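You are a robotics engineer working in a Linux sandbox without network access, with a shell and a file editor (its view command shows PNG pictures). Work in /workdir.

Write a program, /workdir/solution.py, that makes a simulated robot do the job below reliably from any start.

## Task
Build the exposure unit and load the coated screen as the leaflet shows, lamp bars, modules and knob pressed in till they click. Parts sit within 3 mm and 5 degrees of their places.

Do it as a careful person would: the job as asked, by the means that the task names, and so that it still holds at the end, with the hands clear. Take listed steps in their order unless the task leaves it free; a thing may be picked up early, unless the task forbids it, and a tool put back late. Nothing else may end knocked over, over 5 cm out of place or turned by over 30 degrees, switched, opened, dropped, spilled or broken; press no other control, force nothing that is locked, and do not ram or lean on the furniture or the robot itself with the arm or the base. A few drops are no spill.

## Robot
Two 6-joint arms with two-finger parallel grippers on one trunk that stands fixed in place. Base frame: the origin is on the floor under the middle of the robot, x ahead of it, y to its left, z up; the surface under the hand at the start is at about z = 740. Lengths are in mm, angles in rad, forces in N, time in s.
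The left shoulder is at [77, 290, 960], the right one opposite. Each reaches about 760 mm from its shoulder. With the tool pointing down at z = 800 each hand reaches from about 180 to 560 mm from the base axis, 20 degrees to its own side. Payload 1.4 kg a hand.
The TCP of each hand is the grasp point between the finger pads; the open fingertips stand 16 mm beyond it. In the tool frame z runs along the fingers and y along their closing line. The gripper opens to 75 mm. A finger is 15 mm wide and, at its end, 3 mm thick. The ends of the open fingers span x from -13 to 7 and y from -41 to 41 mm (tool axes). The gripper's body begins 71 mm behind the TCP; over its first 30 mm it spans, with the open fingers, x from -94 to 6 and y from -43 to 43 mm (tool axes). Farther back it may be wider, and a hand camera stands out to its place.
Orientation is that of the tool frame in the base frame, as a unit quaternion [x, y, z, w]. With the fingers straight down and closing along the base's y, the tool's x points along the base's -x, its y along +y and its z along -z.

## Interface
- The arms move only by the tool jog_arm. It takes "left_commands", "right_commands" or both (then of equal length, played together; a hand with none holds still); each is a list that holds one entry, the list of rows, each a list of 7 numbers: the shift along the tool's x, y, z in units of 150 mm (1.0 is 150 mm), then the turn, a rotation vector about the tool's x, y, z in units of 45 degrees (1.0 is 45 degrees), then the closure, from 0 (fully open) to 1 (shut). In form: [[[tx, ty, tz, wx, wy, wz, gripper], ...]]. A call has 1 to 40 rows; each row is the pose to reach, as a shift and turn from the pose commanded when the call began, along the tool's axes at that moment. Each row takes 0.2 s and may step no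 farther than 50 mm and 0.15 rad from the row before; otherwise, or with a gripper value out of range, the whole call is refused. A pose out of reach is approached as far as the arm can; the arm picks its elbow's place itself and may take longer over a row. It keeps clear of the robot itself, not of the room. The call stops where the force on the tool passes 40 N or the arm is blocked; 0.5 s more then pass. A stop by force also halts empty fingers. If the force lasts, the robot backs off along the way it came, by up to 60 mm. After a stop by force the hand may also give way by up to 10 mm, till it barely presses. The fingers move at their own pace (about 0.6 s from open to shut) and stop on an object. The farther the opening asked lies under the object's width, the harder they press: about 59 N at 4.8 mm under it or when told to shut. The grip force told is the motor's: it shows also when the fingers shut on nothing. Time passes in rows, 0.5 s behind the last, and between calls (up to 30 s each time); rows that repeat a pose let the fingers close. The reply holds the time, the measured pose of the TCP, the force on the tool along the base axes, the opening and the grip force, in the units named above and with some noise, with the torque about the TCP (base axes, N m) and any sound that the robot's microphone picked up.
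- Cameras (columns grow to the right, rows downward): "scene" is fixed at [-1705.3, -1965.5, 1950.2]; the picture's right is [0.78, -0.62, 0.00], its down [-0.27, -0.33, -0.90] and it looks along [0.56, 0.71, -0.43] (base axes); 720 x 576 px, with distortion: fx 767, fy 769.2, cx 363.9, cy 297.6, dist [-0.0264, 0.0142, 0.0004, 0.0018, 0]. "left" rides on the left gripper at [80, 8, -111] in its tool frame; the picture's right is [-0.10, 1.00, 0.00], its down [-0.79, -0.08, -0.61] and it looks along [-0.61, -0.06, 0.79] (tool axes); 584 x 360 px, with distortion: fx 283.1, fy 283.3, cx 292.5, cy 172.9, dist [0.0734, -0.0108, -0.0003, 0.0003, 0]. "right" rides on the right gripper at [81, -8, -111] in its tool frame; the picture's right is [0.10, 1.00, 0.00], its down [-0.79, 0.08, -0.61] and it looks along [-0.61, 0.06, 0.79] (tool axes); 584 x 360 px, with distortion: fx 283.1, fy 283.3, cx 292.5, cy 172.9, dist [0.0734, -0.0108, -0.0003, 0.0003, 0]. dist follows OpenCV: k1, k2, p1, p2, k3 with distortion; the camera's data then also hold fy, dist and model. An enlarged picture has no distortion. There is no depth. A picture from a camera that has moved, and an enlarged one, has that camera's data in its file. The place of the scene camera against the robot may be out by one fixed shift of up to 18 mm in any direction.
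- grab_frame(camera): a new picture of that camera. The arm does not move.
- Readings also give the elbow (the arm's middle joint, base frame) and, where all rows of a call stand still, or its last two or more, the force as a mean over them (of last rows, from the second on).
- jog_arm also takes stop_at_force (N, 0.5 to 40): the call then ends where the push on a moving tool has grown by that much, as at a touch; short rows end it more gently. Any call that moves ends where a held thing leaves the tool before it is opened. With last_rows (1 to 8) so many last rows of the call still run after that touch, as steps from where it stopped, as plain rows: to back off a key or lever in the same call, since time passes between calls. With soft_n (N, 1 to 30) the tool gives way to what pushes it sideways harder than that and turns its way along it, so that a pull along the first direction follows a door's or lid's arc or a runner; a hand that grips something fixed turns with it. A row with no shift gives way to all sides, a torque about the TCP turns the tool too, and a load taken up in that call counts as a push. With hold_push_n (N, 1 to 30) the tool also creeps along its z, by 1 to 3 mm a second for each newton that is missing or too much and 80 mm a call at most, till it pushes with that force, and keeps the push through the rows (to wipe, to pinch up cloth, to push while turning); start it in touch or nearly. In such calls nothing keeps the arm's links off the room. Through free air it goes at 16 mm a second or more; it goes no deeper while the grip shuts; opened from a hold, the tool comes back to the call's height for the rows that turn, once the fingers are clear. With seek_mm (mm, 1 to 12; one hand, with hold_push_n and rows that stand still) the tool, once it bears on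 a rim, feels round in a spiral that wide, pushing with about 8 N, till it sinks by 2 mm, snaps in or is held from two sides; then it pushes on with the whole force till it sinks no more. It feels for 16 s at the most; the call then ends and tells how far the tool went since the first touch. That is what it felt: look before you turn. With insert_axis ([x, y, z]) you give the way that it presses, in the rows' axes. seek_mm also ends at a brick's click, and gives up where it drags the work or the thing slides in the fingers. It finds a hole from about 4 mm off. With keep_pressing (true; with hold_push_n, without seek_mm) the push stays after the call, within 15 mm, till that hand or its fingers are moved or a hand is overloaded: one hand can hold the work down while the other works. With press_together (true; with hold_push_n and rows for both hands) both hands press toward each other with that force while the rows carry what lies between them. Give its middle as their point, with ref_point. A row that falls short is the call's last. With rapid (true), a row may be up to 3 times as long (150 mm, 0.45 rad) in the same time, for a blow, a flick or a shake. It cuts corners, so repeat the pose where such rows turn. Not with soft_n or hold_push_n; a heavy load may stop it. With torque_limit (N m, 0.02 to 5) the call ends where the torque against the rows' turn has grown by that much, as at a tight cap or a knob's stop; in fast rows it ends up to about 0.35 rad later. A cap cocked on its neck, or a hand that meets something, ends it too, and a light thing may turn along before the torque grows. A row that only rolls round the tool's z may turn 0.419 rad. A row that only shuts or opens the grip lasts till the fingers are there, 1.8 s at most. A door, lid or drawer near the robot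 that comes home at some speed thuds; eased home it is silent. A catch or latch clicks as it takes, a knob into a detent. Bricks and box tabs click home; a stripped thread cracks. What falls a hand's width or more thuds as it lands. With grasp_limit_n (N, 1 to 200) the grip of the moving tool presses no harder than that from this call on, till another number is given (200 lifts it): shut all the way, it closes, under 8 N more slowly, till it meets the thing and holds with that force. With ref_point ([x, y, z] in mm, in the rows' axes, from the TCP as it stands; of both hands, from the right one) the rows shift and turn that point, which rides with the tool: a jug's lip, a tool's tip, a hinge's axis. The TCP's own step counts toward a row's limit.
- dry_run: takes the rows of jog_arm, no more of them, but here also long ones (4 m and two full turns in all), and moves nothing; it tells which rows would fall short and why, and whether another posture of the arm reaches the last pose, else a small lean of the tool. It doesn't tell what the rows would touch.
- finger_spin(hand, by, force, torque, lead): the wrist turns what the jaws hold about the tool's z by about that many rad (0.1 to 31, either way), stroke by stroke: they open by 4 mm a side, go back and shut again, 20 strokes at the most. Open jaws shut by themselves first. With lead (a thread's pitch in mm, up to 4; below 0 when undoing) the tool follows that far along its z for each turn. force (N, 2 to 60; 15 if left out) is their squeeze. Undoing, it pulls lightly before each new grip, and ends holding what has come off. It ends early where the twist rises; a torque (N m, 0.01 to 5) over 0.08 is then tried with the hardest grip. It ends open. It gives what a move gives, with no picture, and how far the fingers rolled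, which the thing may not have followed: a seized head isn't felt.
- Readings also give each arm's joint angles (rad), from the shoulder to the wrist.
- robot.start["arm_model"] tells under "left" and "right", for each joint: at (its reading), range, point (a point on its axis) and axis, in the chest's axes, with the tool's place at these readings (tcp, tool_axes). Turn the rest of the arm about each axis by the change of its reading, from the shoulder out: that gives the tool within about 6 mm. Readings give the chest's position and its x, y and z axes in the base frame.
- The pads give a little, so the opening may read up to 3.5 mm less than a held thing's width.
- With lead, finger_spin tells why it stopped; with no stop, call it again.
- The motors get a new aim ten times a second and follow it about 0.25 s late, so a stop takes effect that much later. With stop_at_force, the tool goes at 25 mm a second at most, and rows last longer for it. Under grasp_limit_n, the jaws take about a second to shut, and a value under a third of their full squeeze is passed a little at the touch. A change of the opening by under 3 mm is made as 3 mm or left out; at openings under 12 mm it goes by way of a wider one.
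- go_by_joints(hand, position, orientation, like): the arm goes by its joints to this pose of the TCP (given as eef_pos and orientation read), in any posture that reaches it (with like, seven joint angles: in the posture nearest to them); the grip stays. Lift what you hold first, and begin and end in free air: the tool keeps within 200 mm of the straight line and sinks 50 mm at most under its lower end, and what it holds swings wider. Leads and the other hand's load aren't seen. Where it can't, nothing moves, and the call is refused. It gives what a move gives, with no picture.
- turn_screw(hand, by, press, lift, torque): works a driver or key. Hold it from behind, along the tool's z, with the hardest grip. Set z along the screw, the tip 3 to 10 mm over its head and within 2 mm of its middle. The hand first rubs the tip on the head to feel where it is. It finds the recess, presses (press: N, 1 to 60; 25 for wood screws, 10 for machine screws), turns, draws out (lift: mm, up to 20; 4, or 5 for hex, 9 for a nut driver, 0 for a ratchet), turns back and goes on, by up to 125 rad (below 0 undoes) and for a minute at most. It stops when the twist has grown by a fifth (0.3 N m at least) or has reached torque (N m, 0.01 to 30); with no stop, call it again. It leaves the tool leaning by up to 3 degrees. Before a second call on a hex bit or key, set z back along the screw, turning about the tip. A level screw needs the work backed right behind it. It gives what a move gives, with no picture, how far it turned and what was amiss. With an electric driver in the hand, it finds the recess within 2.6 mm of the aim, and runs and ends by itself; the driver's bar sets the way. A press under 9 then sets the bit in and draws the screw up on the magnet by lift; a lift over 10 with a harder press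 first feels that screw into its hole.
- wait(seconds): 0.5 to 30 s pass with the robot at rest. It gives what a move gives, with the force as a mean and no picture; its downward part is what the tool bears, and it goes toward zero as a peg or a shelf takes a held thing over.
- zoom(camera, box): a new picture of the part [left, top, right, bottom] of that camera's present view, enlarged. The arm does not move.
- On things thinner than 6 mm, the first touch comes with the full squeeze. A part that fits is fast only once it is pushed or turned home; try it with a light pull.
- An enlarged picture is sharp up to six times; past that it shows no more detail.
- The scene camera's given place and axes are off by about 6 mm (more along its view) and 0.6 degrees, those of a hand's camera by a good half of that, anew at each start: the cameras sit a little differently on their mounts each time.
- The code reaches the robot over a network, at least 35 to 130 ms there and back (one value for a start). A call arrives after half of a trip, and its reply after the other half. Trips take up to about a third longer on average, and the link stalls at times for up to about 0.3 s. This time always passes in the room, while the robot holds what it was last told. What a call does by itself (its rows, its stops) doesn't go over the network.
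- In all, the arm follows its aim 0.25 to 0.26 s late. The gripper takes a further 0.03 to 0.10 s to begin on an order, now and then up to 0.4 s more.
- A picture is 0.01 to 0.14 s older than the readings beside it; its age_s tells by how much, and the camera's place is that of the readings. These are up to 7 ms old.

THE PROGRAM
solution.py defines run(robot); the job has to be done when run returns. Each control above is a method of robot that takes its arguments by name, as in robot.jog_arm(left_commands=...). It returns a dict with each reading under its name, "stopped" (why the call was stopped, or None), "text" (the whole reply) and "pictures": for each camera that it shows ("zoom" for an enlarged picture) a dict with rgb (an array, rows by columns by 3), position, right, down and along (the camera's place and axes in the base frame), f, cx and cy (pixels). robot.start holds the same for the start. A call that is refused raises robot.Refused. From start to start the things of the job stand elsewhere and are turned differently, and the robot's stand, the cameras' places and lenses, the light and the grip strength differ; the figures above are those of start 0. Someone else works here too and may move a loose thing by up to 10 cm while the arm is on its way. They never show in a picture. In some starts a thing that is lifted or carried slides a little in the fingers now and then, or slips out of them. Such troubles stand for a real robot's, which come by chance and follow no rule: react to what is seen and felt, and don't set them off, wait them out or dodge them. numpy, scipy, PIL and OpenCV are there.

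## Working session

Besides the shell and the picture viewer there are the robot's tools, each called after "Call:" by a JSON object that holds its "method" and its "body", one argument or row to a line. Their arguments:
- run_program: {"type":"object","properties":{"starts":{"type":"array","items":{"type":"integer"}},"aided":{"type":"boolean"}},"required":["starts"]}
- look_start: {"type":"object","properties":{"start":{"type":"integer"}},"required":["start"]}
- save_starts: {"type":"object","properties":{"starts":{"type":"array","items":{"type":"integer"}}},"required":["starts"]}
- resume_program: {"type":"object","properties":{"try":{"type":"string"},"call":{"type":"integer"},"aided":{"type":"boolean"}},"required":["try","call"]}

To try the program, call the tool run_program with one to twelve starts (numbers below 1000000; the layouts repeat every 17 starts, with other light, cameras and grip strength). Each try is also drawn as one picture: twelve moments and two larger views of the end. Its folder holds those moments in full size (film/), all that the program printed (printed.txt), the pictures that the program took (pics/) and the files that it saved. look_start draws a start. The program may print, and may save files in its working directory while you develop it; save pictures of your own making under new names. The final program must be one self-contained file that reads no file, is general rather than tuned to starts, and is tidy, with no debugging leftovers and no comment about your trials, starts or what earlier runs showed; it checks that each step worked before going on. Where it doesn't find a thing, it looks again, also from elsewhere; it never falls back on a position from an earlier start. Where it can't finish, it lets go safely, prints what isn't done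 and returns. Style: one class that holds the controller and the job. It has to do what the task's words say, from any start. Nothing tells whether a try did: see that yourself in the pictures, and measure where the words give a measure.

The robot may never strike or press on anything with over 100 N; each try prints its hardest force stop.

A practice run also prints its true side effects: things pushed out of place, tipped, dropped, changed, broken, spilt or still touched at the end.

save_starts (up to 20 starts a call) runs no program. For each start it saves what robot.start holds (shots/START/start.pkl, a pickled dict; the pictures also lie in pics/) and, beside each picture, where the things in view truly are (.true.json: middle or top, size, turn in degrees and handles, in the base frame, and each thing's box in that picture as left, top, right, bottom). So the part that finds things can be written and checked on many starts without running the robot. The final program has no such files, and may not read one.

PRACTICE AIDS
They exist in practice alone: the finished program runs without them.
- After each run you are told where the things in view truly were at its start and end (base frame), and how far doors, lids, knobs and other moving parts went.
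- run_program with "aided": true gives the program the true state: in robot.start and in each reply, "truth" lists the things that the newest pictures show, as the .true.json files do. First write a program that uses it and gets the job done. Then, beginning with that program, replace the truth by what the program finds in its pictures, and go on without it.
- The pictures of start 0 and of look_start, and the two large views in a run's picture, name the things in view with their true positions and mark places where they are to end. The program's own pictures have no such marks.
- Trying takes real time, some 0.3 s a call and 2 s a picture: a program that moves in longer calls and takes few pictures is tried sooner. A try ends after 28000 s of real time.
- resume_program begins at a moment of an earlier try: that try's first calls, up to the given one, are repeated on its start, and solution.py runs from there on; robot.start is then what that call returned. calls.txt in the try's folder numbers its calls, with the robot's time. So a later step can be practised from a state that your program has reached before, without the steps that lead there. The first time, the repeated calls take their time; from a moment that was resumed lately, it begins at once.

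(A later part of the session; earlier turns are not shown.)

```bash
cd /workdir && ls && wc -l src/*.py dev.py && cat mk.sh && cat dev.py
```

```text
both.sh
dev.py
ed.py
lib.py
m.png
m2.png
mk.sh
mont.py
old
pics
runs
shots
show.py
solution.py
src
start0
t1.py
t10.py
t11.py
t12.py
t2.py
t3.py
t4.py
t4b.py
t5.py
t6.py
t7.py
t8.py
t9.py
tab.py
tmp
x1.py
x2.py
x3.py
x4.py
  204 src/a_geom.py
  275 src/b_shapes.py
  277 src/c_vision.py
  144 src/d_core.py
  128 src/e_find.py
  197 src/f_move.py
  180 src/g_plan.py
  363 src/h_handle.py
   71 dev.py
 1839 total
#!/bin/bash
# mk.sh [run_dir call 'job expr']
cd /workdir; cat src/*.py dev.py > solution.py
[ -n "$1" ] && printf "RESUME=('%s',%s)\nJOB=lambda B:(%s)\n" "$1" "$2" "$3" >> solution.py
python3 - <<'P'
import ast,builtins
t=ast.parse(open('/workdir/solution.py').read())
d={n.id for n in ast.walk(t) if isinstance(n,ast.Name) and not isinstance(n.ctx,ast.Load)}|{n.name for n in ast.walk(t) if isinstance(n,(ast.FunctionDef,ast.ClassDef,ast.ExceptHandler))}|{n.arg for n in ast.walk(t) if isinstance(n,ast.arg)}|{(n.asname or n.name).split('.')[0] for n in ast.walk(t) if isinstance(n,ast.alias)}|set(dir(builtins))|{'RESUME'}
u={n.id for n in ast.walk(t) if isinstance(n,ast.Name)}-d
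a={n.attr for n in ast.walk(t) if isinstance(n,ast.Attribute) and getattr(n.value,'id',0)=='self'}-d-{n.attr for n in ast.walk(t) if isinstance(n,ast.Attribute) and isinstance(n.ctx,ast.Store)}
if u|a:print('UNDEFINED',u|a)
P


# ---- dev only
import pickle,time,traceback,sys,os,functools
np.set_printoptions(precision=2,suppress=True,linewidth=170)
KIND={'exposure unit case':'case','lamp bar':'bar','cooling fan':'fan','lamp driver':'driver','timer knob':'knob','switch module':'switch','corner post':'post','framed glass pane':'pane','coated screen':'screen','pressure pad':'pad','ring weight':'weight'}
LOG=open('log.txt','w');DEV=Record(R=None,B=None,depth=0,shots=[],states={})
def log(*a): print(DEV.R.n,' '.join(' '.join(map(str,a)).replace('[ ','[').replace('. ',' ').replace('.0,','').replace('.0]',']').replace(' ]',']').split()),file=LOG,flush=True)
def tilt(T): return np.degrees(np.arccos(np.clip(T[2,2],-1,1)))
def pdesc(T,kind=None): return '%s y%.1f T%.1f'%((apply(T,SHAPES[kind].centre) if kind else T[:3,3]).round(1),heading(T[:3,0]),tilt(T))
def d6(A,B,p=(0,0,0)): return (difference(A,B,p)*[1,1,1,57.3,57.3,57.3]).round(1)
class Rec:
    def __init__(s,r): s.r=r;s.start=r.start;s.Refused=r.Refused;s.n=0;s.t=0;s.truth=[]
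    def __getattr__(s,name):
        def f(**k):
            s.n+=1;r=getattr(s.r,name)(**k);s.t=r.get('time_s',s.t);s.truth=r.get('truth',s.truth)
            if name!='zoom':
                s.last=r;x=[l for l in r['text'].split('\n') if not l.startswith(('left','right','chest','time'))]
                if x:log('   >>',x)
            elif 'heard' in r['text']:log('>>zoom',r['text'][-60:])
            return r
        return f
def truth(kind,p):
    t=min([t for t in DEV.R.truth if KIND.get(t['name'])==kind],key=lambda t:norm(p-t['centre']),default=None)
    return '' if t is None else 'true %s y%d T%d'%(t['centre'],t['yaw'],t['tilt'])
def shot(tag,f):
    for m in f.matches: DEV.shots.append((DEV.R.n,tag,m.picture.n,m.pixels.astype(np.float32),m.crisp.astype(np.float16)))
PICS={}
def hook(name,before=None,after=None):
    f=getattr(ExposureUnitBuilder,name)
    def g(s,*a,**k):
        if before:before(s,*a,**k)
        DEV.depth+=1
        try:r=f(s,*a,**k)
        except Setback as e:
            if not getattr(e,'seen',0):log('SETBACK in',name,e);e.seen=1
            raise
        finally:DEV.depth-=1
        if after:after(s,r,*a,**k)
        return r
    setattr(ExposureUnitBuilder,name,g)
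def st(x): T=x['tool'];return '%s@%s tilt%d ask%d m%d'%(HANDS[x['arm']][0],T[:3,3].round().astype(int),180-tilt(T),np.degrees(np.arcsin(abs(T[2,1]))),x['margin'])
def keep(s,*a,**k):
    if not any(arm.held for arm in s.arms.values()): DEV.states[DEV.R.n]=pickle.dumps({k:v for k,v in vars(s).items() if k!='robot'});log('-- state')
def snapped(s,p,*a,**k): p.n=DEV.R.n;PICS[p.n]=(cv2.imencode('.jpg',p.rgb[...,::-1],[1,97])[1],p.arm.name,p.q,p.width,p.focal,p.centre)
def held(s,arm): return (d6(s.place_of(arm.held),DEV.goal) if getattr(DEV,'goal',None) is not None else pdesc(s.place_of(arm.held)),truth(arm.held.kind,s.place_of(arm.held)[:3,3])) if arm.held else (tool_pose(arm,arm.q)[:3,3],)
hook('snap',None,snapped)
hook('advance',keep);hook('shift_case',lambda s,g:(keep(s),log('move_case',pdesc(s.case.T),'->',pdesc(g))))
hook('inspect',None,lambda s,f,kind,T:(log('inspect',kind,'%.2f'%f.score,pdesc(f.T,kind),truth(kind,f.T[:3,3])),shot('inspect '+kind,f)))
hook('find_case',None,lambda s,r:log('case',pdesc(s.case.T),truth('case',X)))
hook('choose',None,lambda s,P,*a:log('plan',P.thing.kind,'%.1f'%P.cost,st(P.pick),'->',st(P.put),'' if P.seat is not None else 'STAGE'))
hook('refit',None,lambda s,f,p,t,*a,guess=None:(setattr(DEV,'rs',f.score),(t is s.case and f.score>.65 and abs(d6(f.T,s.place_of(t))).max()<4) or log('refit',t.kind,'%.2f n%d'%(f.score,f.sought),d6(f.T,s.place_of(t) if guess is None else guess,SHAPES[t.kind].centre),'' if guess is None else 'CHECK '+truth(t.kind,guess[:3,3])),shot(t.kind,f)))
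hook('correct',lambda s,arm,m,p:arm.held or log('correct',(m*[1,1,1,57.3,57.3,57.3]).round(1)))
hook('pick',lambda s,*a:setattr(DEV,'goal',None),lambda s,r,arm,t,*a:log('picked',t.kind,'w',arm.width,'sag',d6(tool_pose(arm,arm.q),tool_pose(arm,arm.aim))))
def mg(s,r,arm,p,grounded=False):
    f=fit(s.views([p],arm.held.kind,s.place_of(arm.held),arm.held),SHAPES[arm.held.kind],s.place_of(arm.held),stiffness(*[.01]*6),(.4,));shot('held',f);d=d6(arm.grasp,DEV.g,apply(inv(DEV.g),PADS));DEV.gs=r
    if grounded or abs(d).max()>.45 or r<.6:log('grasp %.2f n%d'%(r,f.sought),d)
hook('measure_grasp',lambda s,arm,*a,**k:setattr(DEV,'g',arm.grasp),mg)
hook('sight_seat',None,lambda s,g,arm,*a:(setattr(DEV,'goal',g[0]),arm.held and log('see %.2f/%.2f'%(DEV.gs,DEV.rs),*held(s,arm))))
hook('bear',None,lambda s,r,arm,F:log('bear %.0f'%F[2],*held(s,arm),'F',DEV.R.last[arm.name+'_ft_force'][2]))
for n in('insert','set_down','find_again','travel'):hook(n,None if n=='travel' else functools.partial(lambda n,s,*a:log(n),n))
def dev_run(robot,job):
    R=DEV.R=Rec(robot);t=time.process_time();B=DEV.B=ExposureUnitBuilder.__new__(ExposureUnitBuilder)
    try:
        if 'RESUME' in globals():
            run_dir,n=RESUME;vars(B).update(pickle.loads(pickle.load(open(f'/workdir/runs/{run_dir}/dev.pkl','rb'))['states'][n]));B.robot=R;R.n=n
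        else:B.__init__(R)
        job(B)
    except Exception: traceback.print_exc(file=sys.stdout);traceback.print_exc(file=LOG)
    log('end; cpu %.0f'%(time.process_time()-t));pickle.dump(dict(shots=DEV.shots,pics=PICS,states=DEV.states),open('dev.pkl','wb'))
def run(robot): dev_run(robot,globals().get('JOB',lambda B:B.run()))
```

```bash
cd /workdir && cat src/a_geom.py src/b_shapes.py src/d_core.py
```

```text
"""Builds the exposure unit and loads the coated screen.

The hand cameras find the parts by matching edge models. Each arm is calibrated against the case, every part is
measured again in the fingers and steered to its place by sight, and each step is checked before the next.
Lengths are in mm; a pose is a 4 x 4 matrix; a part's origin is the middle of its underside.
"""
from types import SimpleNamespace as Record

import cv2
import numpy as np
from numpy.lib.stride_tricks import sliding_window_view
from numpy.linalg import norm
from scipy.optimize import least_squares
from scipy.spatial import ConvexHull
from scipy.spatial.transform import Rotation

HANDS = ('left', 'right')
SIDE = {'left': 1, 'right': -1}
TABLE = 740.0
MAT = 9.0
DEG = np.pi / 180
X, Y, Z = np.eye(3)
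DOWN = np.diag([-1.0, 1.0, -1.0])


# ---------------------------------------------------------------- poses

def unit(v):
    return v / (norm(v, axis=-1, keepdims=True) + 1e-12)


def turn(axis, angle):
    """Rotation matrices about coordinate axis 0, 1 or 2."""
    angle = np.asarray(angle, float)
    i, j = (axis + 1) % 3, (axis + 2) % 3
    R = np.zeros(angle.shape + (3, 3))
    R[..., axis, axis] = 1
    R[..., i, i] = R[..., j, j] = np.cos(angle)
    R[..., j, i] = np.sin(angle)
    R[..., i, j] = -R[..., j, i]
    return R


def rx(degrees):
    return turn(0, np.radians(degrees))


def ry(degrees):
    return turn(1, np.radians(degrees))


def rz(degrees):
    return turn(2, np.radians(degrees))


def rotation(vector):
    return cv2.Rodrigues(np.array(vector, float))[0]


def rotvec(R):
    return Rotation.from_matrix(R).as_rotvec()


def pose(R=np.eye(3), p=(0, 0, 0)):
    p = np.asarray(p, float)
    T = np.zeros(np.broadcast_shapes(R.shape[:-2], p.shape[:-1]) + (4, 4))
    T[..., :3, :3], T[..., :3, 3], T[..., 3, 3] = R, p, 1
    return T


def shift(p):
    return pose(p=p)


def inv(T):
    R = np.swapaxes(T[..., :3, :3], -1, -2)
    return pose(R, -(R @ T[..., :3, 3:])[..., 0])


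def apply(T, points):
    """One point, or rows of points, moved by one pose or by each of several."""
    points = np.asarray(points, float)
    if points.ndim == 1:
        return T[..., :3, :3] @ points + T[..., :3, 3]
    return points @ np.swapaxes(T[..., :3, :3], -1, -2) + T[..., None, :3, 3]


def about(point, R):
    """The turn R about a point."""
    return pose(R, point - R @ point)


def nudged(T, step, pivot):
    """T shifted by step[:3] and turned by step[3:] about its own point pivot."""
    return shift(step[:3]) @ about(apply(T, pivot), rotation(step[3:])) @ T


def difference(A, B, pivot=(0, 0, 0)):
    """The step that nudges B to A."""
    return np.r_[apply(A, pivot) - apply(B, pivot), rotvec(A[:3, :3] @ B[:3, :3].T)]


def heading(v):
    return np.degrees(np.arctan2(v[..., 1], v[..., 0]))


def stiffness(*spread):
    """Information matrix for spreads in mm (three) and degrees (three)."""
    return np.diag((np.array(spread) * [1, 1, 1, DEG, DEG, DEG]) ** -2.0)


# ---------------------------------------------------------------- arm kinematics

def read_links(model, chest):
    """Link lengths and joint ranges, for angles counted from upper arm up, forearm level, fingers down."""
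    used = [0, 1, 3, 4, 5, 6]
    zero = np.array([0, 0, 1, 1, 1, 0]) * np.pi / 2
    M, points, axes = np.eye(4), [], []
    for joint, angle in zip(used, zero):
        point, axis = np.add(model['point'][joint], chest), unit(np.array(model['axis'][joint]))
        points.append(apply(M, point))
        axes.append(M[:3, :3] @ axis)
        M = M @ about(point, rotation(axis * (angle - model['at'][joint])))
    P, tcp = np.array(points), apply(M, np.add(model['tcp'], chest))
    signs = np.sign([axes[0][2], 1, 1, 1, axes[4][0], axes[5][2]])
    return Record(base=np.r_[P[0, :2], P[1, 2]], shoulder=P[1, 0] - P[0, 0], upper=P[2, 2] - P[1, 2],
                  fore=(P[3] - P[2]) * [1, 0, 1], drop=P[3, 2] - P[4, 2],
                  wrist=DOWN @ (np.r_[P[5, :2], P[4, 2]] - tcp), used=used, zero=zero, signs=signs,
                  range=np.sort((np.array(model['range'])[used] - zero[:, None]) * signs[:, None], axis=1))


def forward(links, q):
    """Tool poses for joint angles."""
    swing, pitch = turn(2, q[..., 0]), np.cumsum(q[..., 1:4], axis=-1)
    wrist = (links.shoulder * X + turn(1, pitch[..., 0]) @ (links.upper * Z) + turn(1, pitch[..., 1]) @ links.fore
             - turn(1, pitch[..., 2]) @ (links.drop * Z))
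    R = swing @ turn(1, pitch[..., 2]) @ turn(0, q[..., 4]) @ turn(2, q[..., 5]) @ DOWN
    return pose(R, links.base + (swing @ wrist[..., None])[..., 0] - R @ links.wrist)


def joints(links, T):
    """Joint angles for tool poses; beyond the reach the elbow comes out straight."""
    R = T[..., :3, :3]
    wrist = apply(T, links.wrist) - links.base
    swing = np.arctan2(wrist[..., 1], wrist[..., 0])
    M = turn(2, -swing) @ R @ DOWN
    pitch = np.arctan2(M[..., 0, 2], M[..., 2, 2])
    out = np.hypot(wrist[..., 0], wrist[..., 1]) - links.shoulder + links.drop * np.sin(pitch)
    up = wrist[..., 2] + links.drop * np.cos(pitch)
    fore = norm(links.fore)
    bend = np.arccos(np.clip((out ** 2 + up ** 2 - links.upper ** 2 - fore ** 2) / (2 * links.upper * fore), -1, 1))
    shoulder = np.arctan2(out, up) - np.arctan2(fore * np.sin(bend), links.upper + fore * np.cos(bend))
    elbow = bend - np.arctan2(links.fore[0], links.fore[2])
    return np.stack([swing, shoulder, elbow, pitch - shoulder - elbow, -np.arcsin(np.clip(M[..., 1, 2], -1, 1)),
                     np.arctan2(M[..., 1, 0], M[..., 1, 1])], axis=-1)


# How far each joint trails its command through friction (rad), and how far it yields (rad per N mm).
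LAG = np.array([3.5, 8, 7, 7, 5, 4]) / 1000
GIVE = 1 / np.array([80e3, 80e3, 80e3, 10e3, 10e3, 10e3])


def strain(links, q, force, point):
    """How far the commands have to lead rows of joint angles for a point of the tool to push with a force."""
    moves = apply(forward(links, q[:, None] + 1e-5 * np.eye(6)), point) - apply(forward(links, q[:, None]), point)
    return GIVE * (moves * force[:, None]).sum(2) / 1e-5


# What parts an arm from its readings: base shift and tilt, joint offsets, wrist sag, camera shift and turn.
ERROR_MEAN = np.array([0, 0, 0, 0, -.8, 0, 0, .35, 0, .5, 0, 0, .55, .7, .4, 0, 0, 0, 0, 0, 0])
ERROR_SPREAD = np.array([9, 5, 2, .25, .3, .1, .6, .5, .4, 2.2, 1.8, 1.8, .15, .25, .5, 2.5, 2.5, 5, .3, .3, .3])


def offset_pose(six, pivot=np.zeros(3)):
    return shift(six[:3]) @ about(pivot, rotation(six[3:] * DEG))


def joint_errors(error, q):
    """True joint angles less the read ones; the wrist yields to the hand's weight."""
    level = turn(1, q[..., 1:4].sum(-1))
    hand = level @ turn(0, q[..., 4]) @ turn(2, q[..., 5])
    torque = np.cross(hand @ [-.14, 0, -.56] - level @ [0, 0, .74], -Z)
    sag = np.stack([torque[..., 1], (torque * level[..., 0]).sum(-1), (torque * hand[..., 2]).sum(-1)], axis=-1)
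    return (error[6:12] + np.concatenate([0 * sag, sag * error[12:15]], axis=-1)) * DEG


def camera_pose(arm, q, error):
    true = forward(arm.links, q + joint_errors(error, q))
    return offset_pose(error[:6], arm.links.base) @ true @ arm.mount @ offset_pose(error[15:])


def tool_pose(arm, q):
    """Where the fingers truly are at these readings."""
    return camera_pose(arm, q, arm.error) @ inv(arm.eye)


def readings_for(arm, T):
    """The joint readings at which the fingers truly are at T."""
    error = arm.error
    base, camera = offset_pose(error[:6], arm.links.base), arm.mount @ offset_pose(error[15:])
    q = joints(arm.links, inv(base) @ T @ (arm.eye @ inv(camera)))
    return q - joint_errors(error, q - error[6:12] * DEG)


# ---------------------------------------------------------------- edge models

# Weights on log RGB whose sum is greater inside a material than beside it; zeros accept any contrast.
CONTRAST = {'plain': (0, 0, 0), 'steel': (0, 0, 0), 'dark': (-.33, -.33, -.33), 'light': (.33, .33, .33),
            'gold': (.6, .4, -1), 'purple': (.4, -1, .6), 'red': (1, -.6, -.4), 'blue': (-1, -.1, .8),
            'green': (-1, .7, .3)}
MATERIALS = list(CONTRAST)
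WEIGHTS = np.array(list(CONTRAST.values()), np.float32)
CREASE, MARKING, FLANK = range(3)
EDGE = np.dtype([('point', float, 3), ('along', float, 3), ('face', float, 3), ('other', float, 3),
                 ('radius', float), ('sort', int), ('weight', float), ('material', int)])


def edge_points(points, along, face, other, material, radius, sort, weight):
    edges = np.zeros(len(points), EDGE)
    for name, value in zip(EDGE.names, (points, along, face, other, radius, sort, weight, MATERIALS.index(material))):
        edges[name] = value
    return edges[edges['weight'] > 0]


def line(a, b, face, other, material, radius, sort, weight, step):
    count = int(norm(b - a) / step + .537)
    share = (np.arange(count) + .75) / (count + .5)
    return edge_points(a + share[:, None] * (b - a), unit(b - a), face, other, material, radius, sort, weight)


def circle(centre, size, face, material, radius, sort, weight):
    out = rz(np.linspace(0, 360, max(12, int(2.513 * size)), endpoint=False)) @ X
    return edge_points(centre + size * out, np.cross(face, out), face, out, material, radius, sort, weight)


def solid(corners, material, radius=0, step=2.5, weight=1):
    """A piece of a shape: its edges, and the convex bodies that hide what is behind them."""
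    corners = np.array(corners, float)
    hull = ConvexHull(corners)
    planes, edges = hull.equations, {}
    for i, neighbours in enumerate(hull.neighbors):
        for j in neighbours:
            if tuple(planes[i, :3].round(2)) < tuple(planes[j, :3].round(2)):
                a, b = sorted(set(hull.simplices[i]) & set(hull.simplices[j]))
                edges[a, b] = line(corners[a], corners[b], planes[i, :3], planes[j, :3], material, radius, CREASE,
                                   weight, step)
    body = Record(planes=np.unique(planes.round(5), axis=0), corners=corners, material=material)
    return np.concatenate([edges[key] for key in sorted(edges)]), [body]


def box(x, y, length, width, low, high, material, radius=0, step=2.5, weight=1):
    corners = [(x + s * length / 2, y + t * width / 2, z) for s in (-1, 1) for t in (-1, 1) for z in (low, high)]
    return solid(corners, material, radius, step, weight)


def cylinder(x, y, size, low, high, material, radius=0, weight=1):
    a, b = np.array([[x, y, low], [x, y, high]], float)
    out = rz(np.arange(0, 360, 22.5)) @ X
    edges = [circle(a, size, -Z, material, radius, CREASE, weight),
             circle(b, size, Z, material, radius, CREASE, weight),
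             line(a, b, 0, 0, material, size, FLANK, weight, 2.5),
             line(b, a, 0, 0, material, size, FLANK, weight, 2.5)]
    planes = np.r_[np.c_[out, -.98 * size - out @ a], [[0, 0, 1, -high], [0, 0, -1, low]]]
    body = Record(planes=planes, corners=np.r_[a + size * out, b + size * out], material=material)
    return np.concatenate(edges), [body]


def patch(centre, length, width, material, step=2.5, axes=(X, Y, Z), weight=1):
    """A flat rectangular marking."""
    u, v, up = axes
    sides = [(s * a, b) for s in (-1, 1) for a, b in ((u * length / 2, v * width / 2), (v * width / 2, u * length / 2))]
    return np.concatenate([line(centre + a - b, centre + a + b, up, unit(a), material, 0, MARKING, weight, step)
                           for a, b in sides]), []


def disc(centre, size, material, face=Z, weight=1):
    """A flat round marking."""
    return circle(centre, size, face, material, 0, MARKING, weight), []


def frame(length, width, height, material, radius, x=0, z=0):
    return [piece for s in (-1, 1) for piece in (
        box(x, s * (width / 2 - 7), length, 14, z, z + height, material, radius, 5),
        box(x + s * (length / 2 - 7), 0, 14, width, z, z + height, material, radius, 5))]


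def socket_wall(x, y, z, facing, length, height):
    section = ((0, 0), (3, 0), (3, height), (1.4, height), (0, height - 1.6))
    corners = [(out, s * length / 2, up) for s in (-1, 1) for out, up in section]
    return solid(apply(pose(rz(facing), (x, y, z)), corners), 'dark')


def shape(*pieces):
    bodies = [body for piece in pieces for body in piece[1]]
    corners = np.vstack([body.corners for body in bodies])
    return Record(edges=np.concatenate([piece[0] for piece in pieces]), bodies=bodies, corners=corners,
                  planes=np.vstack([body.planes for body in bodies]).astype(np.float32),
                  first=np.cumsum([0] + [len(body.planes) for body in bodies[:-1]]),
                  materials=np.array([MATERIALS.index(body.material) for body in bodies]),
                  centre=(corners.min(0) + corners.max(0)) / 2, size=np.ptp(corners, axis=0))


FLOOR, RIM, DECK, PANE = 13.0, 26.0, 27.0, 67.8
BAR_PLACES = [(-40, y, FLOOR) for y in (-54, -18, 18, 54)]
POST_PLACES = [(-40 + x, y, FLOOR) for x in (-86, 86) for y in (-71, 71)]
SOCKETS = {'switch': (82.2, -62, 24, 24), 'fan': (100.2, 12, 40, 40), 'driver': (100.2, 68, 50, 30)}
SHAFT = (122.2, -62)


def case_body():
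    return [box(101.35, 0, 77.3, 190, 0, DECK, 'blue', 1, 6), box(-138.5, 0, 3, 190, 0, RIM, 'blue', .5, 6),
            *[box(-38.65, y, 202.7, 3, 0, RIM, 'blue', .5, 6) for y in (-93.5, 93.5)],
            box(0, 0, 278, 188, 0, FLOOR, 'plain', weight=0), patch((-37.15, 0, FLOOR), 199.7, 184, 'light', 6)]


def case_fittings():
    pieces = [cylinder(*SHAFT, 2.9, DECK, 38, 'steel', 1, .5)]
    for x, y, z in POST_PLACES:
        pieces.append(cylinder(x, y, 3.4, z, 36, 'steel', 1, .5))
    for s in (-1, 1):
        for x, y, z in BAR_PLACES:
            pieces += [patch((x + 52 * s, y, z + .1), 6, 6, 'gold', 2),
                       socket_wall(x + 60.4 * s, y, z, 90 - 90 * s, 20.6, 6.6),
                       *[socket_wall(x + 55 * s, y + 7.4 * t, z, 90 * t, 16.7, 6.6) for t in (-1, 1)]]
        for x, y, length, width in SOCKETS.values():
            pieces += [patch((x + 6 * s, y, DECK + .1), 6, 6, 'plain', 2),
                       socket_wall(x + s * (length / 2 + .4), y, DECK, 90 - 90 * s, width + 6.8, 5.5),
                       socket_wall(x, y + s * (width / 2 + .4), DECK, 90 * s, length + 6.8, 5.5)]
    return pieces


def pane(x=0, z=0):
    return [*frame(186, 156, 12, 'plain', .5, x, z),
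            *[disc((x + u, v, z + 12), 3.8, 'dark') for u in (-86, 86) for v in (-71, 71)]]


def lamp_bar():
    body = box(0, 0, 120, 14, 0, 14.5, 'purple', .2)
    thin_margin = (body[0]['point'][:, 2] > 14.4) & (np.abs(body[0]['point'][:, 0]) < 55)
    body[0]['weight'][thin_margin] = .2
    return shape(body, patch((0, 0, 15.4), 108.7, 10.75, 'light'),
                 *[patch((x, 0, 15.6), 4.75, 4.75, 'gold', 2, weight=.5) for x in range(-45, 46, 15)])


# A finger in the tool's frame, y from its pad: the line that the camera sees, and two convex halves.
FINGER_LINE = np.array([[-32, 0, -22], [-6.3, 0, 14.9], [6, 0, 15.5], [7.7, 2.1, 14], [8, 6.8, -13.4], [8.8, 17, -40]])
< truncated lines 347-356 >
...corners = (FINGER_LINE + 37.5 * Y) * [1, s, 1]
        pieces += [(line(a, b, face, s * unit(np.cross(face, b - a)), 'dark', 0, MARKING, 1, norm(b - a) / count), [])
                   for a, b, count in zip(corners, corners[1:], (12, 7, 2, 10, 10))]
    return shape(*pieces)


SHAPES = {
    'case': shape(*case_body(), *case_fittings()),
    'unit': shape(*case_body(), *case_fittings(), *pane(-40, PANE)),
    'bar': lamp_bar(),
    'fan': shape(box(0, 0, 40, 40, 0, 18, 'dark', 1.1), disc((0, 0, 18), 6.45, 'light')),
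    'driver': shape(box(0, 0, 50, 30, 0, 25.2, 'plain', .6), patch((0, 0, 25.2), 49.6, 29.6, 'light'),
                    *[box(7 * k, 0, 1.6, 28, 25.2, 30, 'plain', weight=0) for k in range(-3, 4)],
                    *[patch((7 * k, 0, 30), 1.6, 28, 'plain', 5, weight=.5) for k in range(-3, 4)],
                    *[patch((0, 15 * s, 13), 41, 10, 'light', axes=(X, Z, s * Y), weight=.5) for s in (-1, 1)]),
    'knob': shape(cylinder(0, 0, 10.9, 0, 13.15, 'plain'), cylinder(0, 0, 10.16, 13.15, 18, 'plain', .7),
                  disc((0, 0, 18), 9.9, 'light'), disc((0, 0, 0), 3.2, 'dark', -Z)),
    'switch': shape(box(0, 0, 24, 24, 0, 20, 'red', 1.1), cylinder(0, 0, 7.9, 20, 22.6, 'plain', .1)),
    'post': shape(cylinder(0, 0, 8, 0, 55.7, 'dark'), cylinder(0, 0, 3, 55.7, 63, 'steel', .7)),
    'pane': shape(*pane()),
    'screen': shape(*frame(154, 124, 18, 'plain', 1.5), box(0, 0, 150, 120, 0, .8, 'purple', weight=0),
                    patch((0, 0, .8), 126, 96, 'purple', 5)),
    'pad': shape(box(0, 0, 120, 90, 0, 16.2, 'dark', 0, 5), box(0, 0, 120, 90, 16.2, 20.7, 'plain', .7, 5),
                 cylinder(0, 0, 7.3, 20.7, 62, 'steel', 1.5)),
    'weight': shape(cylinder(0, 0, 26, 0, 22, 'dark'), disc((0, 0, 22), 8.3, 'dark')),
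    'mat': shape(box(0, 0, 350, 250, 0, MAT, 'green', 0, 10)),
    'pegs': shape(*[cylinder(x, -93, 3.5, MAT, 21, 'gold') for x in range(-158, 0, 45)]),
    'leaflet': shape(solid([ry(26) @ (x, y, z) for x in (0, 3) for y in (-211, 211) for z in (4, 300)], 'light', 0, 10),
                     solid([(x, y, z) for x, z in ((6, 0), (140, 0), (140, 270)) for y in (-205, 205)], 'plain',
                           weight=0)),
}

# Ranges of brightness, red over green and blue over green, in logs and against the mats' colour.
PINK, RED = ((-1.5, .5), (.4, 2), (.08, 1)), ((-1.5, .5), (.4, 2), (-.4, .15))
PURPLE, WHITE = ((-1.6, .5), (0, .65), (.2, 1.5)), ((.15, 2), (-.04, .16), (-.02, .3))
BLACK, GREY = ((-3, -.35), (-.03, .17), (-.08, .17)), ((-.9, 2), (-.03, .12), (.02, .22))
PLY, CREAM = ((-.1, 2), (-.03, .35), (-.45, -.06)), ((-.35, 2), (.02, .14), (-.07, .1))


def traits(colours, period, entry, grips, count=1, lying=(), clicks=False, weight=.2):
    """period: the turn after which it looks the same (0: round); entry: how far it slides into its place;
    grips: (closing axis, width, middle of the pads); lying: other ways in which it is looked for."""
    return Record(colours=colours, period=period, entry=entry, grips=grips, count=count, lying=lying, clicks=clicks,
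                  weight=weight)


def across(axis, width, *heights):
    return [(axis, width, (0, 0, height)) for height in heights]


def by_rim(x, y, *heights):
    return [grip for z in heights for grip in (('x', 14, (x, 0, z)), ('y', 14, (0, y, z)))]


PARTS = {
    'screen': traits([PINK, PLY], 180, 9, by_rim(70, 55, 15.5, 17), weight=1),
    'pane': traits([GREY], 180, 7.3, by_rim(86, 71, 8.5, 10.5), weight=2.7),
    'pad': traits([PLY, BLACK, WHITE], 180, 17, across('any', 14.5, 48), weight=.7),
    'bar': traits([PURPLE, WHITE], 180, 6.6, [*across('y', 14, 10, 12.5), ('z', 15.4, (0, -4, 7.7))], 4, [rx(90)], True),
    'weight': traits([BLACK], 0, 41.3, across('y', 52, 12), weight=3),
    'fan': traits([BLACK], 90, 5.5, across('y', 40, 14.5, 17), clicks=True),
    'switch': traits([RED], 90, 5.5, across('y', 24, 11, 14.5, 17), 1, [rx(90)], True),
    'driver': traits([GREY, CREAM], 180, 5.5, across('y', 30, 17.5) + across('x', 50, 17.5), clicks=True),
    'knob': traits([CREAM, WHITE], 0, 11, across('y', 21.8, 9, 11.5), 1, [rx(90)], True),
    'post': traits([BLACK], 0, 23, across('y', 16, 32, 46), 4, [rx(90), rx(52), rx(36)]),
}

# The leaflet's steps: a kind of part and its places in the case's frame.
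FITTING = [('bar', BAR_PLACES), *[(kind, [(*SOCKETS.get(kind, SHAFT)[:2], DECK)])
                                  for kind in ('fan', 'driver', 'knob', 'switch')], ('post', POST_PLACES)]
LOADING = [(kind, [(-40, 0, z)]) for kind, z in (('pane', PANE), ('screen', 70.8), ('pad', 72.3), ('weight', 93.6))]
HOVER = 4


def resting(model, R):
    """Poses with these turns that have the model's middle over the origin and its lowest point level with it."""
    T = pose(R, -R @ model.centre)
    T[..., 2, 3] -= apply(T, model.corners)[..., 2].min(-1)
    return T


def rests(kind, cell):
    """Every way that a part may lie, turned in steps that move its corners by about two cells."""
    model, part = SHAPES[kind], PARTS[kind]
    step = min(15, 4 * cell / norm(model.size) / DEG)
    turns = [rz(np.arange(0, part.period or 1, step))] + [rz(np.arange(0, 360, step)) @ R for R in part.lying]
    return resting(model, np.concatenate(turns))


def turnovers(model):
    """The ways in which a part can be put on another face and still fill about the same room."""
    turns = [rx(90), rx(-90), rx(180), ry(90), ry(-90)]
    return [about(model.centre, R) for R in turns if np.abs(np.abs(R @ model.size) - model.size).max() < 6]


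def crossings(model, points, eye):
    """Which bodies each ray from a point to the eye passes, and how far along it leaves them."""
    start = points.astype(np.float32) @ model.planes[:, :3].T + model.planes[:, 3]
    change = model.planes[:, :3] @ eye.astype(np.float32) + model.planes[:, 3] - start
    share = -start / np.where(change == 0, 1e-6, change)
    enter = np.maximum.reduceat(np.where(change < 0, share, -9), model.first, axis=1)
    leave = np.minimum.reduceat(np.where(change >= 0, share, 9), model.first, axis=1)
    return (enter < leave) & (enter < 1), leave


def outline(model, eye):
    """The edge points that show from an eye in the model's frame: points, outward normals, indices."""
    edges = model.edges
    view = unit(eye - edges['point'])
    front, back = (edges['face'] * view).sum(1), (edges['other'] * view).sum(1)
    index = np.flatnonzero(np.where(edges['sort'] == MARKING, front > .15,
                                    (edges['sort'] == FLANK) | ((front > 0) != (back > 0))))
    edges = edges[index]
    marking, flank = (edges['sort'] == MARKING)[:, None], (edges['sort'] == FLANK)[:, None]
    radius, corner = edges['radius'][:, None], edges['face'] + edges['other']
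    normal = unit(np.cross(edges['along'], view[index]))
    normal *= np.where((normal * np.where(marking, edges['other'], corner)).sum(1) < 0, -1, 1)[:, None]
    probe = edges['point'] + np.where(marking, .1 * edges['face'], (radius * flank + .15) * normal)
    passed, leave = crossings(model, probe, eye)
    alike = (model.materials == edges['material'][:, None]) & ~marking
    shown = ~(passed & ((leave > .004) | alike)).any(1)
    return (edges['point'] + radius * (normal - corner))[shown], normal[shown], index[shown]


class Setback(Exception):
    """A step did not work as meant."""


class Failure(Exception):
    """A step did not work however often it was tried."""


class ExposureUnitBuilder:
    """Controller and job."""

    def __init__(self, robot):
        self.robot = robot
        self.arms = {}
        start = robot.start
        for hand in HANDS:
            self.arms[hand] = Record(name=hand, links=read_links(start['arm_model'][hand], start['chest position']),
                                     error=ERROR_MEAN.copy(), calibrated=False, astray=False, held=None, point=PADS)
        self.chance = np.random.default_rng(0)
        self.clicks = 0
        self.setbacks = 0
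        self.case = None
        self.things = []
        self.fixtures = []
        self.take_readings(start)
        for hand, arm in self.arms.items():
            camera = start['pictures'][hand]
            axes = Rotation.from_matrix(np.array([camera['right'], camera['down'], camera['along']]).T).as_matrix()
            self.rebase(arm)
            arm.mount = arm.eye = inv(arm.command) @ pose(axes, camera['position'])
            arm.opening = arm.width
            arm.lens = Record(size=np.array(np.shape(camera['rgb'])[1::-1]), focal=camera['f'],
                              centre=np.array([camera['cx'], camera['cy']]))

    # ------------------------------------------------------------ readings and pictures

    def call(self, control, **arguments):
        try:
            return getattr(self.robot, control)(**arguments)
        except self.robot.Refused as refusal:
            raise Setback(f'{control} was refused: {refusal}') from refusal

    def take_readings(self, reply):
        for hand, arm in self.arms.items():
            arm.angles = list(reply[hand + '_joint angles'])
            arm.q = (np.array(arm.angles)[arm.links.used] - arm.links.zero) * arm.links.signs
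            arm.width = reply[hand + '_width']
        self.clicks += any(sound in reply.get('text', '') for sound in ('click', 'snap'))

    @staticmethod
    def rebase(arm):
        """Takes the measured pose as the commanded one, as the robot does at the start and after a stop."""
        arm.command, arm.aim, arm.trim, arm.push = forward(arm.links, arm.q), arm.q, np.zeros(6), np.zeros(3)

    def snap(self, arm, point=None, radius=0):
        """A picture of the whole view, or enlarged on a ball round a point."""
        middle = half = arm.lens.size / 2
        if point is not None:
            seen = apply(inv(camera_pose(arm, arm.q, arm.error)), point)
            half = half * np.clip(arm.lens.focal * radius * norm(seen) / max(seen[2], 30) ** 2 / half[1], .2, 1)
            middle = np.clip(project(arm.lens, seen), half, arm.lens.size - half)
        reply = self.call('zoom', camera=arm.name, box=np.r_[middle - half, middle + half].round().astype(int).tolist())
        return self.develop(arm, reply['pictures']['zoom'])

    def develop(self, arm, data):
        """A picture with its camera's true pose and a mask over the hand."""
        rgb = np.asarray(data['rgb'])
        picture = Record(arm=arm, rgb=rgb, image=cv2.GaussianBlur(rgb.astype(np.float32), (0, 0), .8),
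                         focal=data['f'], centre=np.array([data['cx'], data['cy']]) - .5, width=arm.width, q=arm.q)
        return self.register(picture)

    @staticmethod
    def register(picture):
        arm = picture.arm
        picture.T = camera_pose(arm, picture.q, arm.error)
        picture.frame = np.ones(picture.image.shape[:2], np.uint8)
        picture.frame[4:-4, 4:-4] = 0
        picture.frame[max(0, int(picture.centre[1] + .3 * picture.focal)):] = 1
        picture.mask = picture.frame.copy()
        for s in (-1, 1):
            for half in FINGER_HALVES:
                corners = apply(inv(arm.eye), (half + picture.width / 2 * Y) * [1, s, 1])
                cover(picture.mask, picture, corners, 1.3 if arm.calibrated else 7)
        return picture

    # ------------------------------------------------------------ calibration

    def sight_case(self, picture, guess=None):
        """Fits the case freely to one picture, from a guess or from a search; notes it in the picture."""
        if guess is None:
            turns, region = pose(rz(np.arange(0, 360, 5))), np.array([[250, -250], [720, 450]])
        else:
            turns, region = pose(rz(heading(guess[:3, 0]) + np.arange(-8, 9, 4))), guess[:2, 3] + [[-80], [80]]
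        picture.sighting = None
        for _, T in scan(picture, picture.mask, shape(*case_body()), turns, region, 6)[:3]:
            hiders = [(SHAPES[thing.kind], inv(T @ thing.seat) @ picture.T) for thing in self.things if thing.seat is not None]
            found = fit([(picture, hiders, inv(picture.T))], SHAPES['case'], T, stiffness(30, 30, 30, 6, 6, 10),
                        (10, 7, 5, 3, 2, 1.2, .7, .4))
            if found.score > (.62 if hiders else .75) and found.share > (.15 if hiders else .28):
                picture.sighting = Record(T=inv(picture.T) @ found.T, information=found.information)
                return found.T
        return None

    def solve_arms(self, pictures):
        """Finds the errors of both arms that make all sightings agree on one case, flat on the table."""
        groups, centre, count = [], SHAPES['case'].centre, len(ERROR_MEAN)
        noise = np.linalg.inv(stiffness(.6, .6, .4, .07, .07, .12))
        for arm in self.arms.values():
            own = [picture for picture in pictures if picture.arm is arm and picture.sighting]
            if own:
                spread = np.linalg.inv([picture.sighting.information for picture in own]) + noise
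                groups.append((arm, np.array([picture.q for picture in own]),
                               np.array([picture.sighting.T for picture in own]),
                               np.linalg.inv(np.linalg.cholesky(spread))))
                rough = own[-1].T @ own[-1].sighting.T

        def misfit(x):
            case, terms = pose(rz(x[2]), (x[0], x[1], TABLE)), [x[3:]]
            for (arm, q, seen, weight), error in zip(groups, x[3:].reshape(-1, count)):
                T = camera_pose(arm, q, ERROR_MEAN + ERROR_SPREAD * error) @ seen
                off = np.c_[apply(T, centre) - apply(case, centre), rotvec(T[:, :3, :3] @ case[:3, :3].T)]
                off = (weight @ off[..., None])[..., 0]
                terms.append((off / (1 + (off ** 2).sum(1, keepdims=True) / 30) ** .35).ravel())
            return np.concatenate(terms)

        x = least_squares(misfit, np.r_[rough[:2, 3], heading(rough[:3, 0]), np.zeros(count * len(groups))]).x
        for group, error in zip(groups, x[3:].reshape(-1, count)):
            group[0].error = ERROR_MEAN + ERROR_SPREAD * error
        self.case = Record(kind='case', T=pose(rz(x[2]), (x[0], x[1], TABLE)), seat=None)
        for picture in pictures:
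            self.register(picture)

    def solve_eye(self, arm, pictures):
        """Finds the camera's place on the hand from the outline of the open fingers."""
        views = [(Record(**{**vars(picture), 'mask': picture.frame}), [], inv(arm.mount))
                 for picture in pictures if picture.arm is arm and picture.width > 72]
        model, prior = open_fingers(), stiffness(4, 3, 5, .3, .3, .3)
        fits = [fit(views, model, shift(guess), prior, (4, 3, 2, 1, .6, .4), np.eye(4))
                for guess in ((0, 0, 0), (-6, 0, 8), (6, 0, -8), (0, 5, 0), (0, -5, 0))]
        best = max(fits, key=lambda found: found.merit)
        if best.score < .6:
            raise Setback(f'the {arm.name} camera does not show its fingers clearly')
        arm.eye, arm.calibrated = inv(best.T) @ arm.mount, True
```

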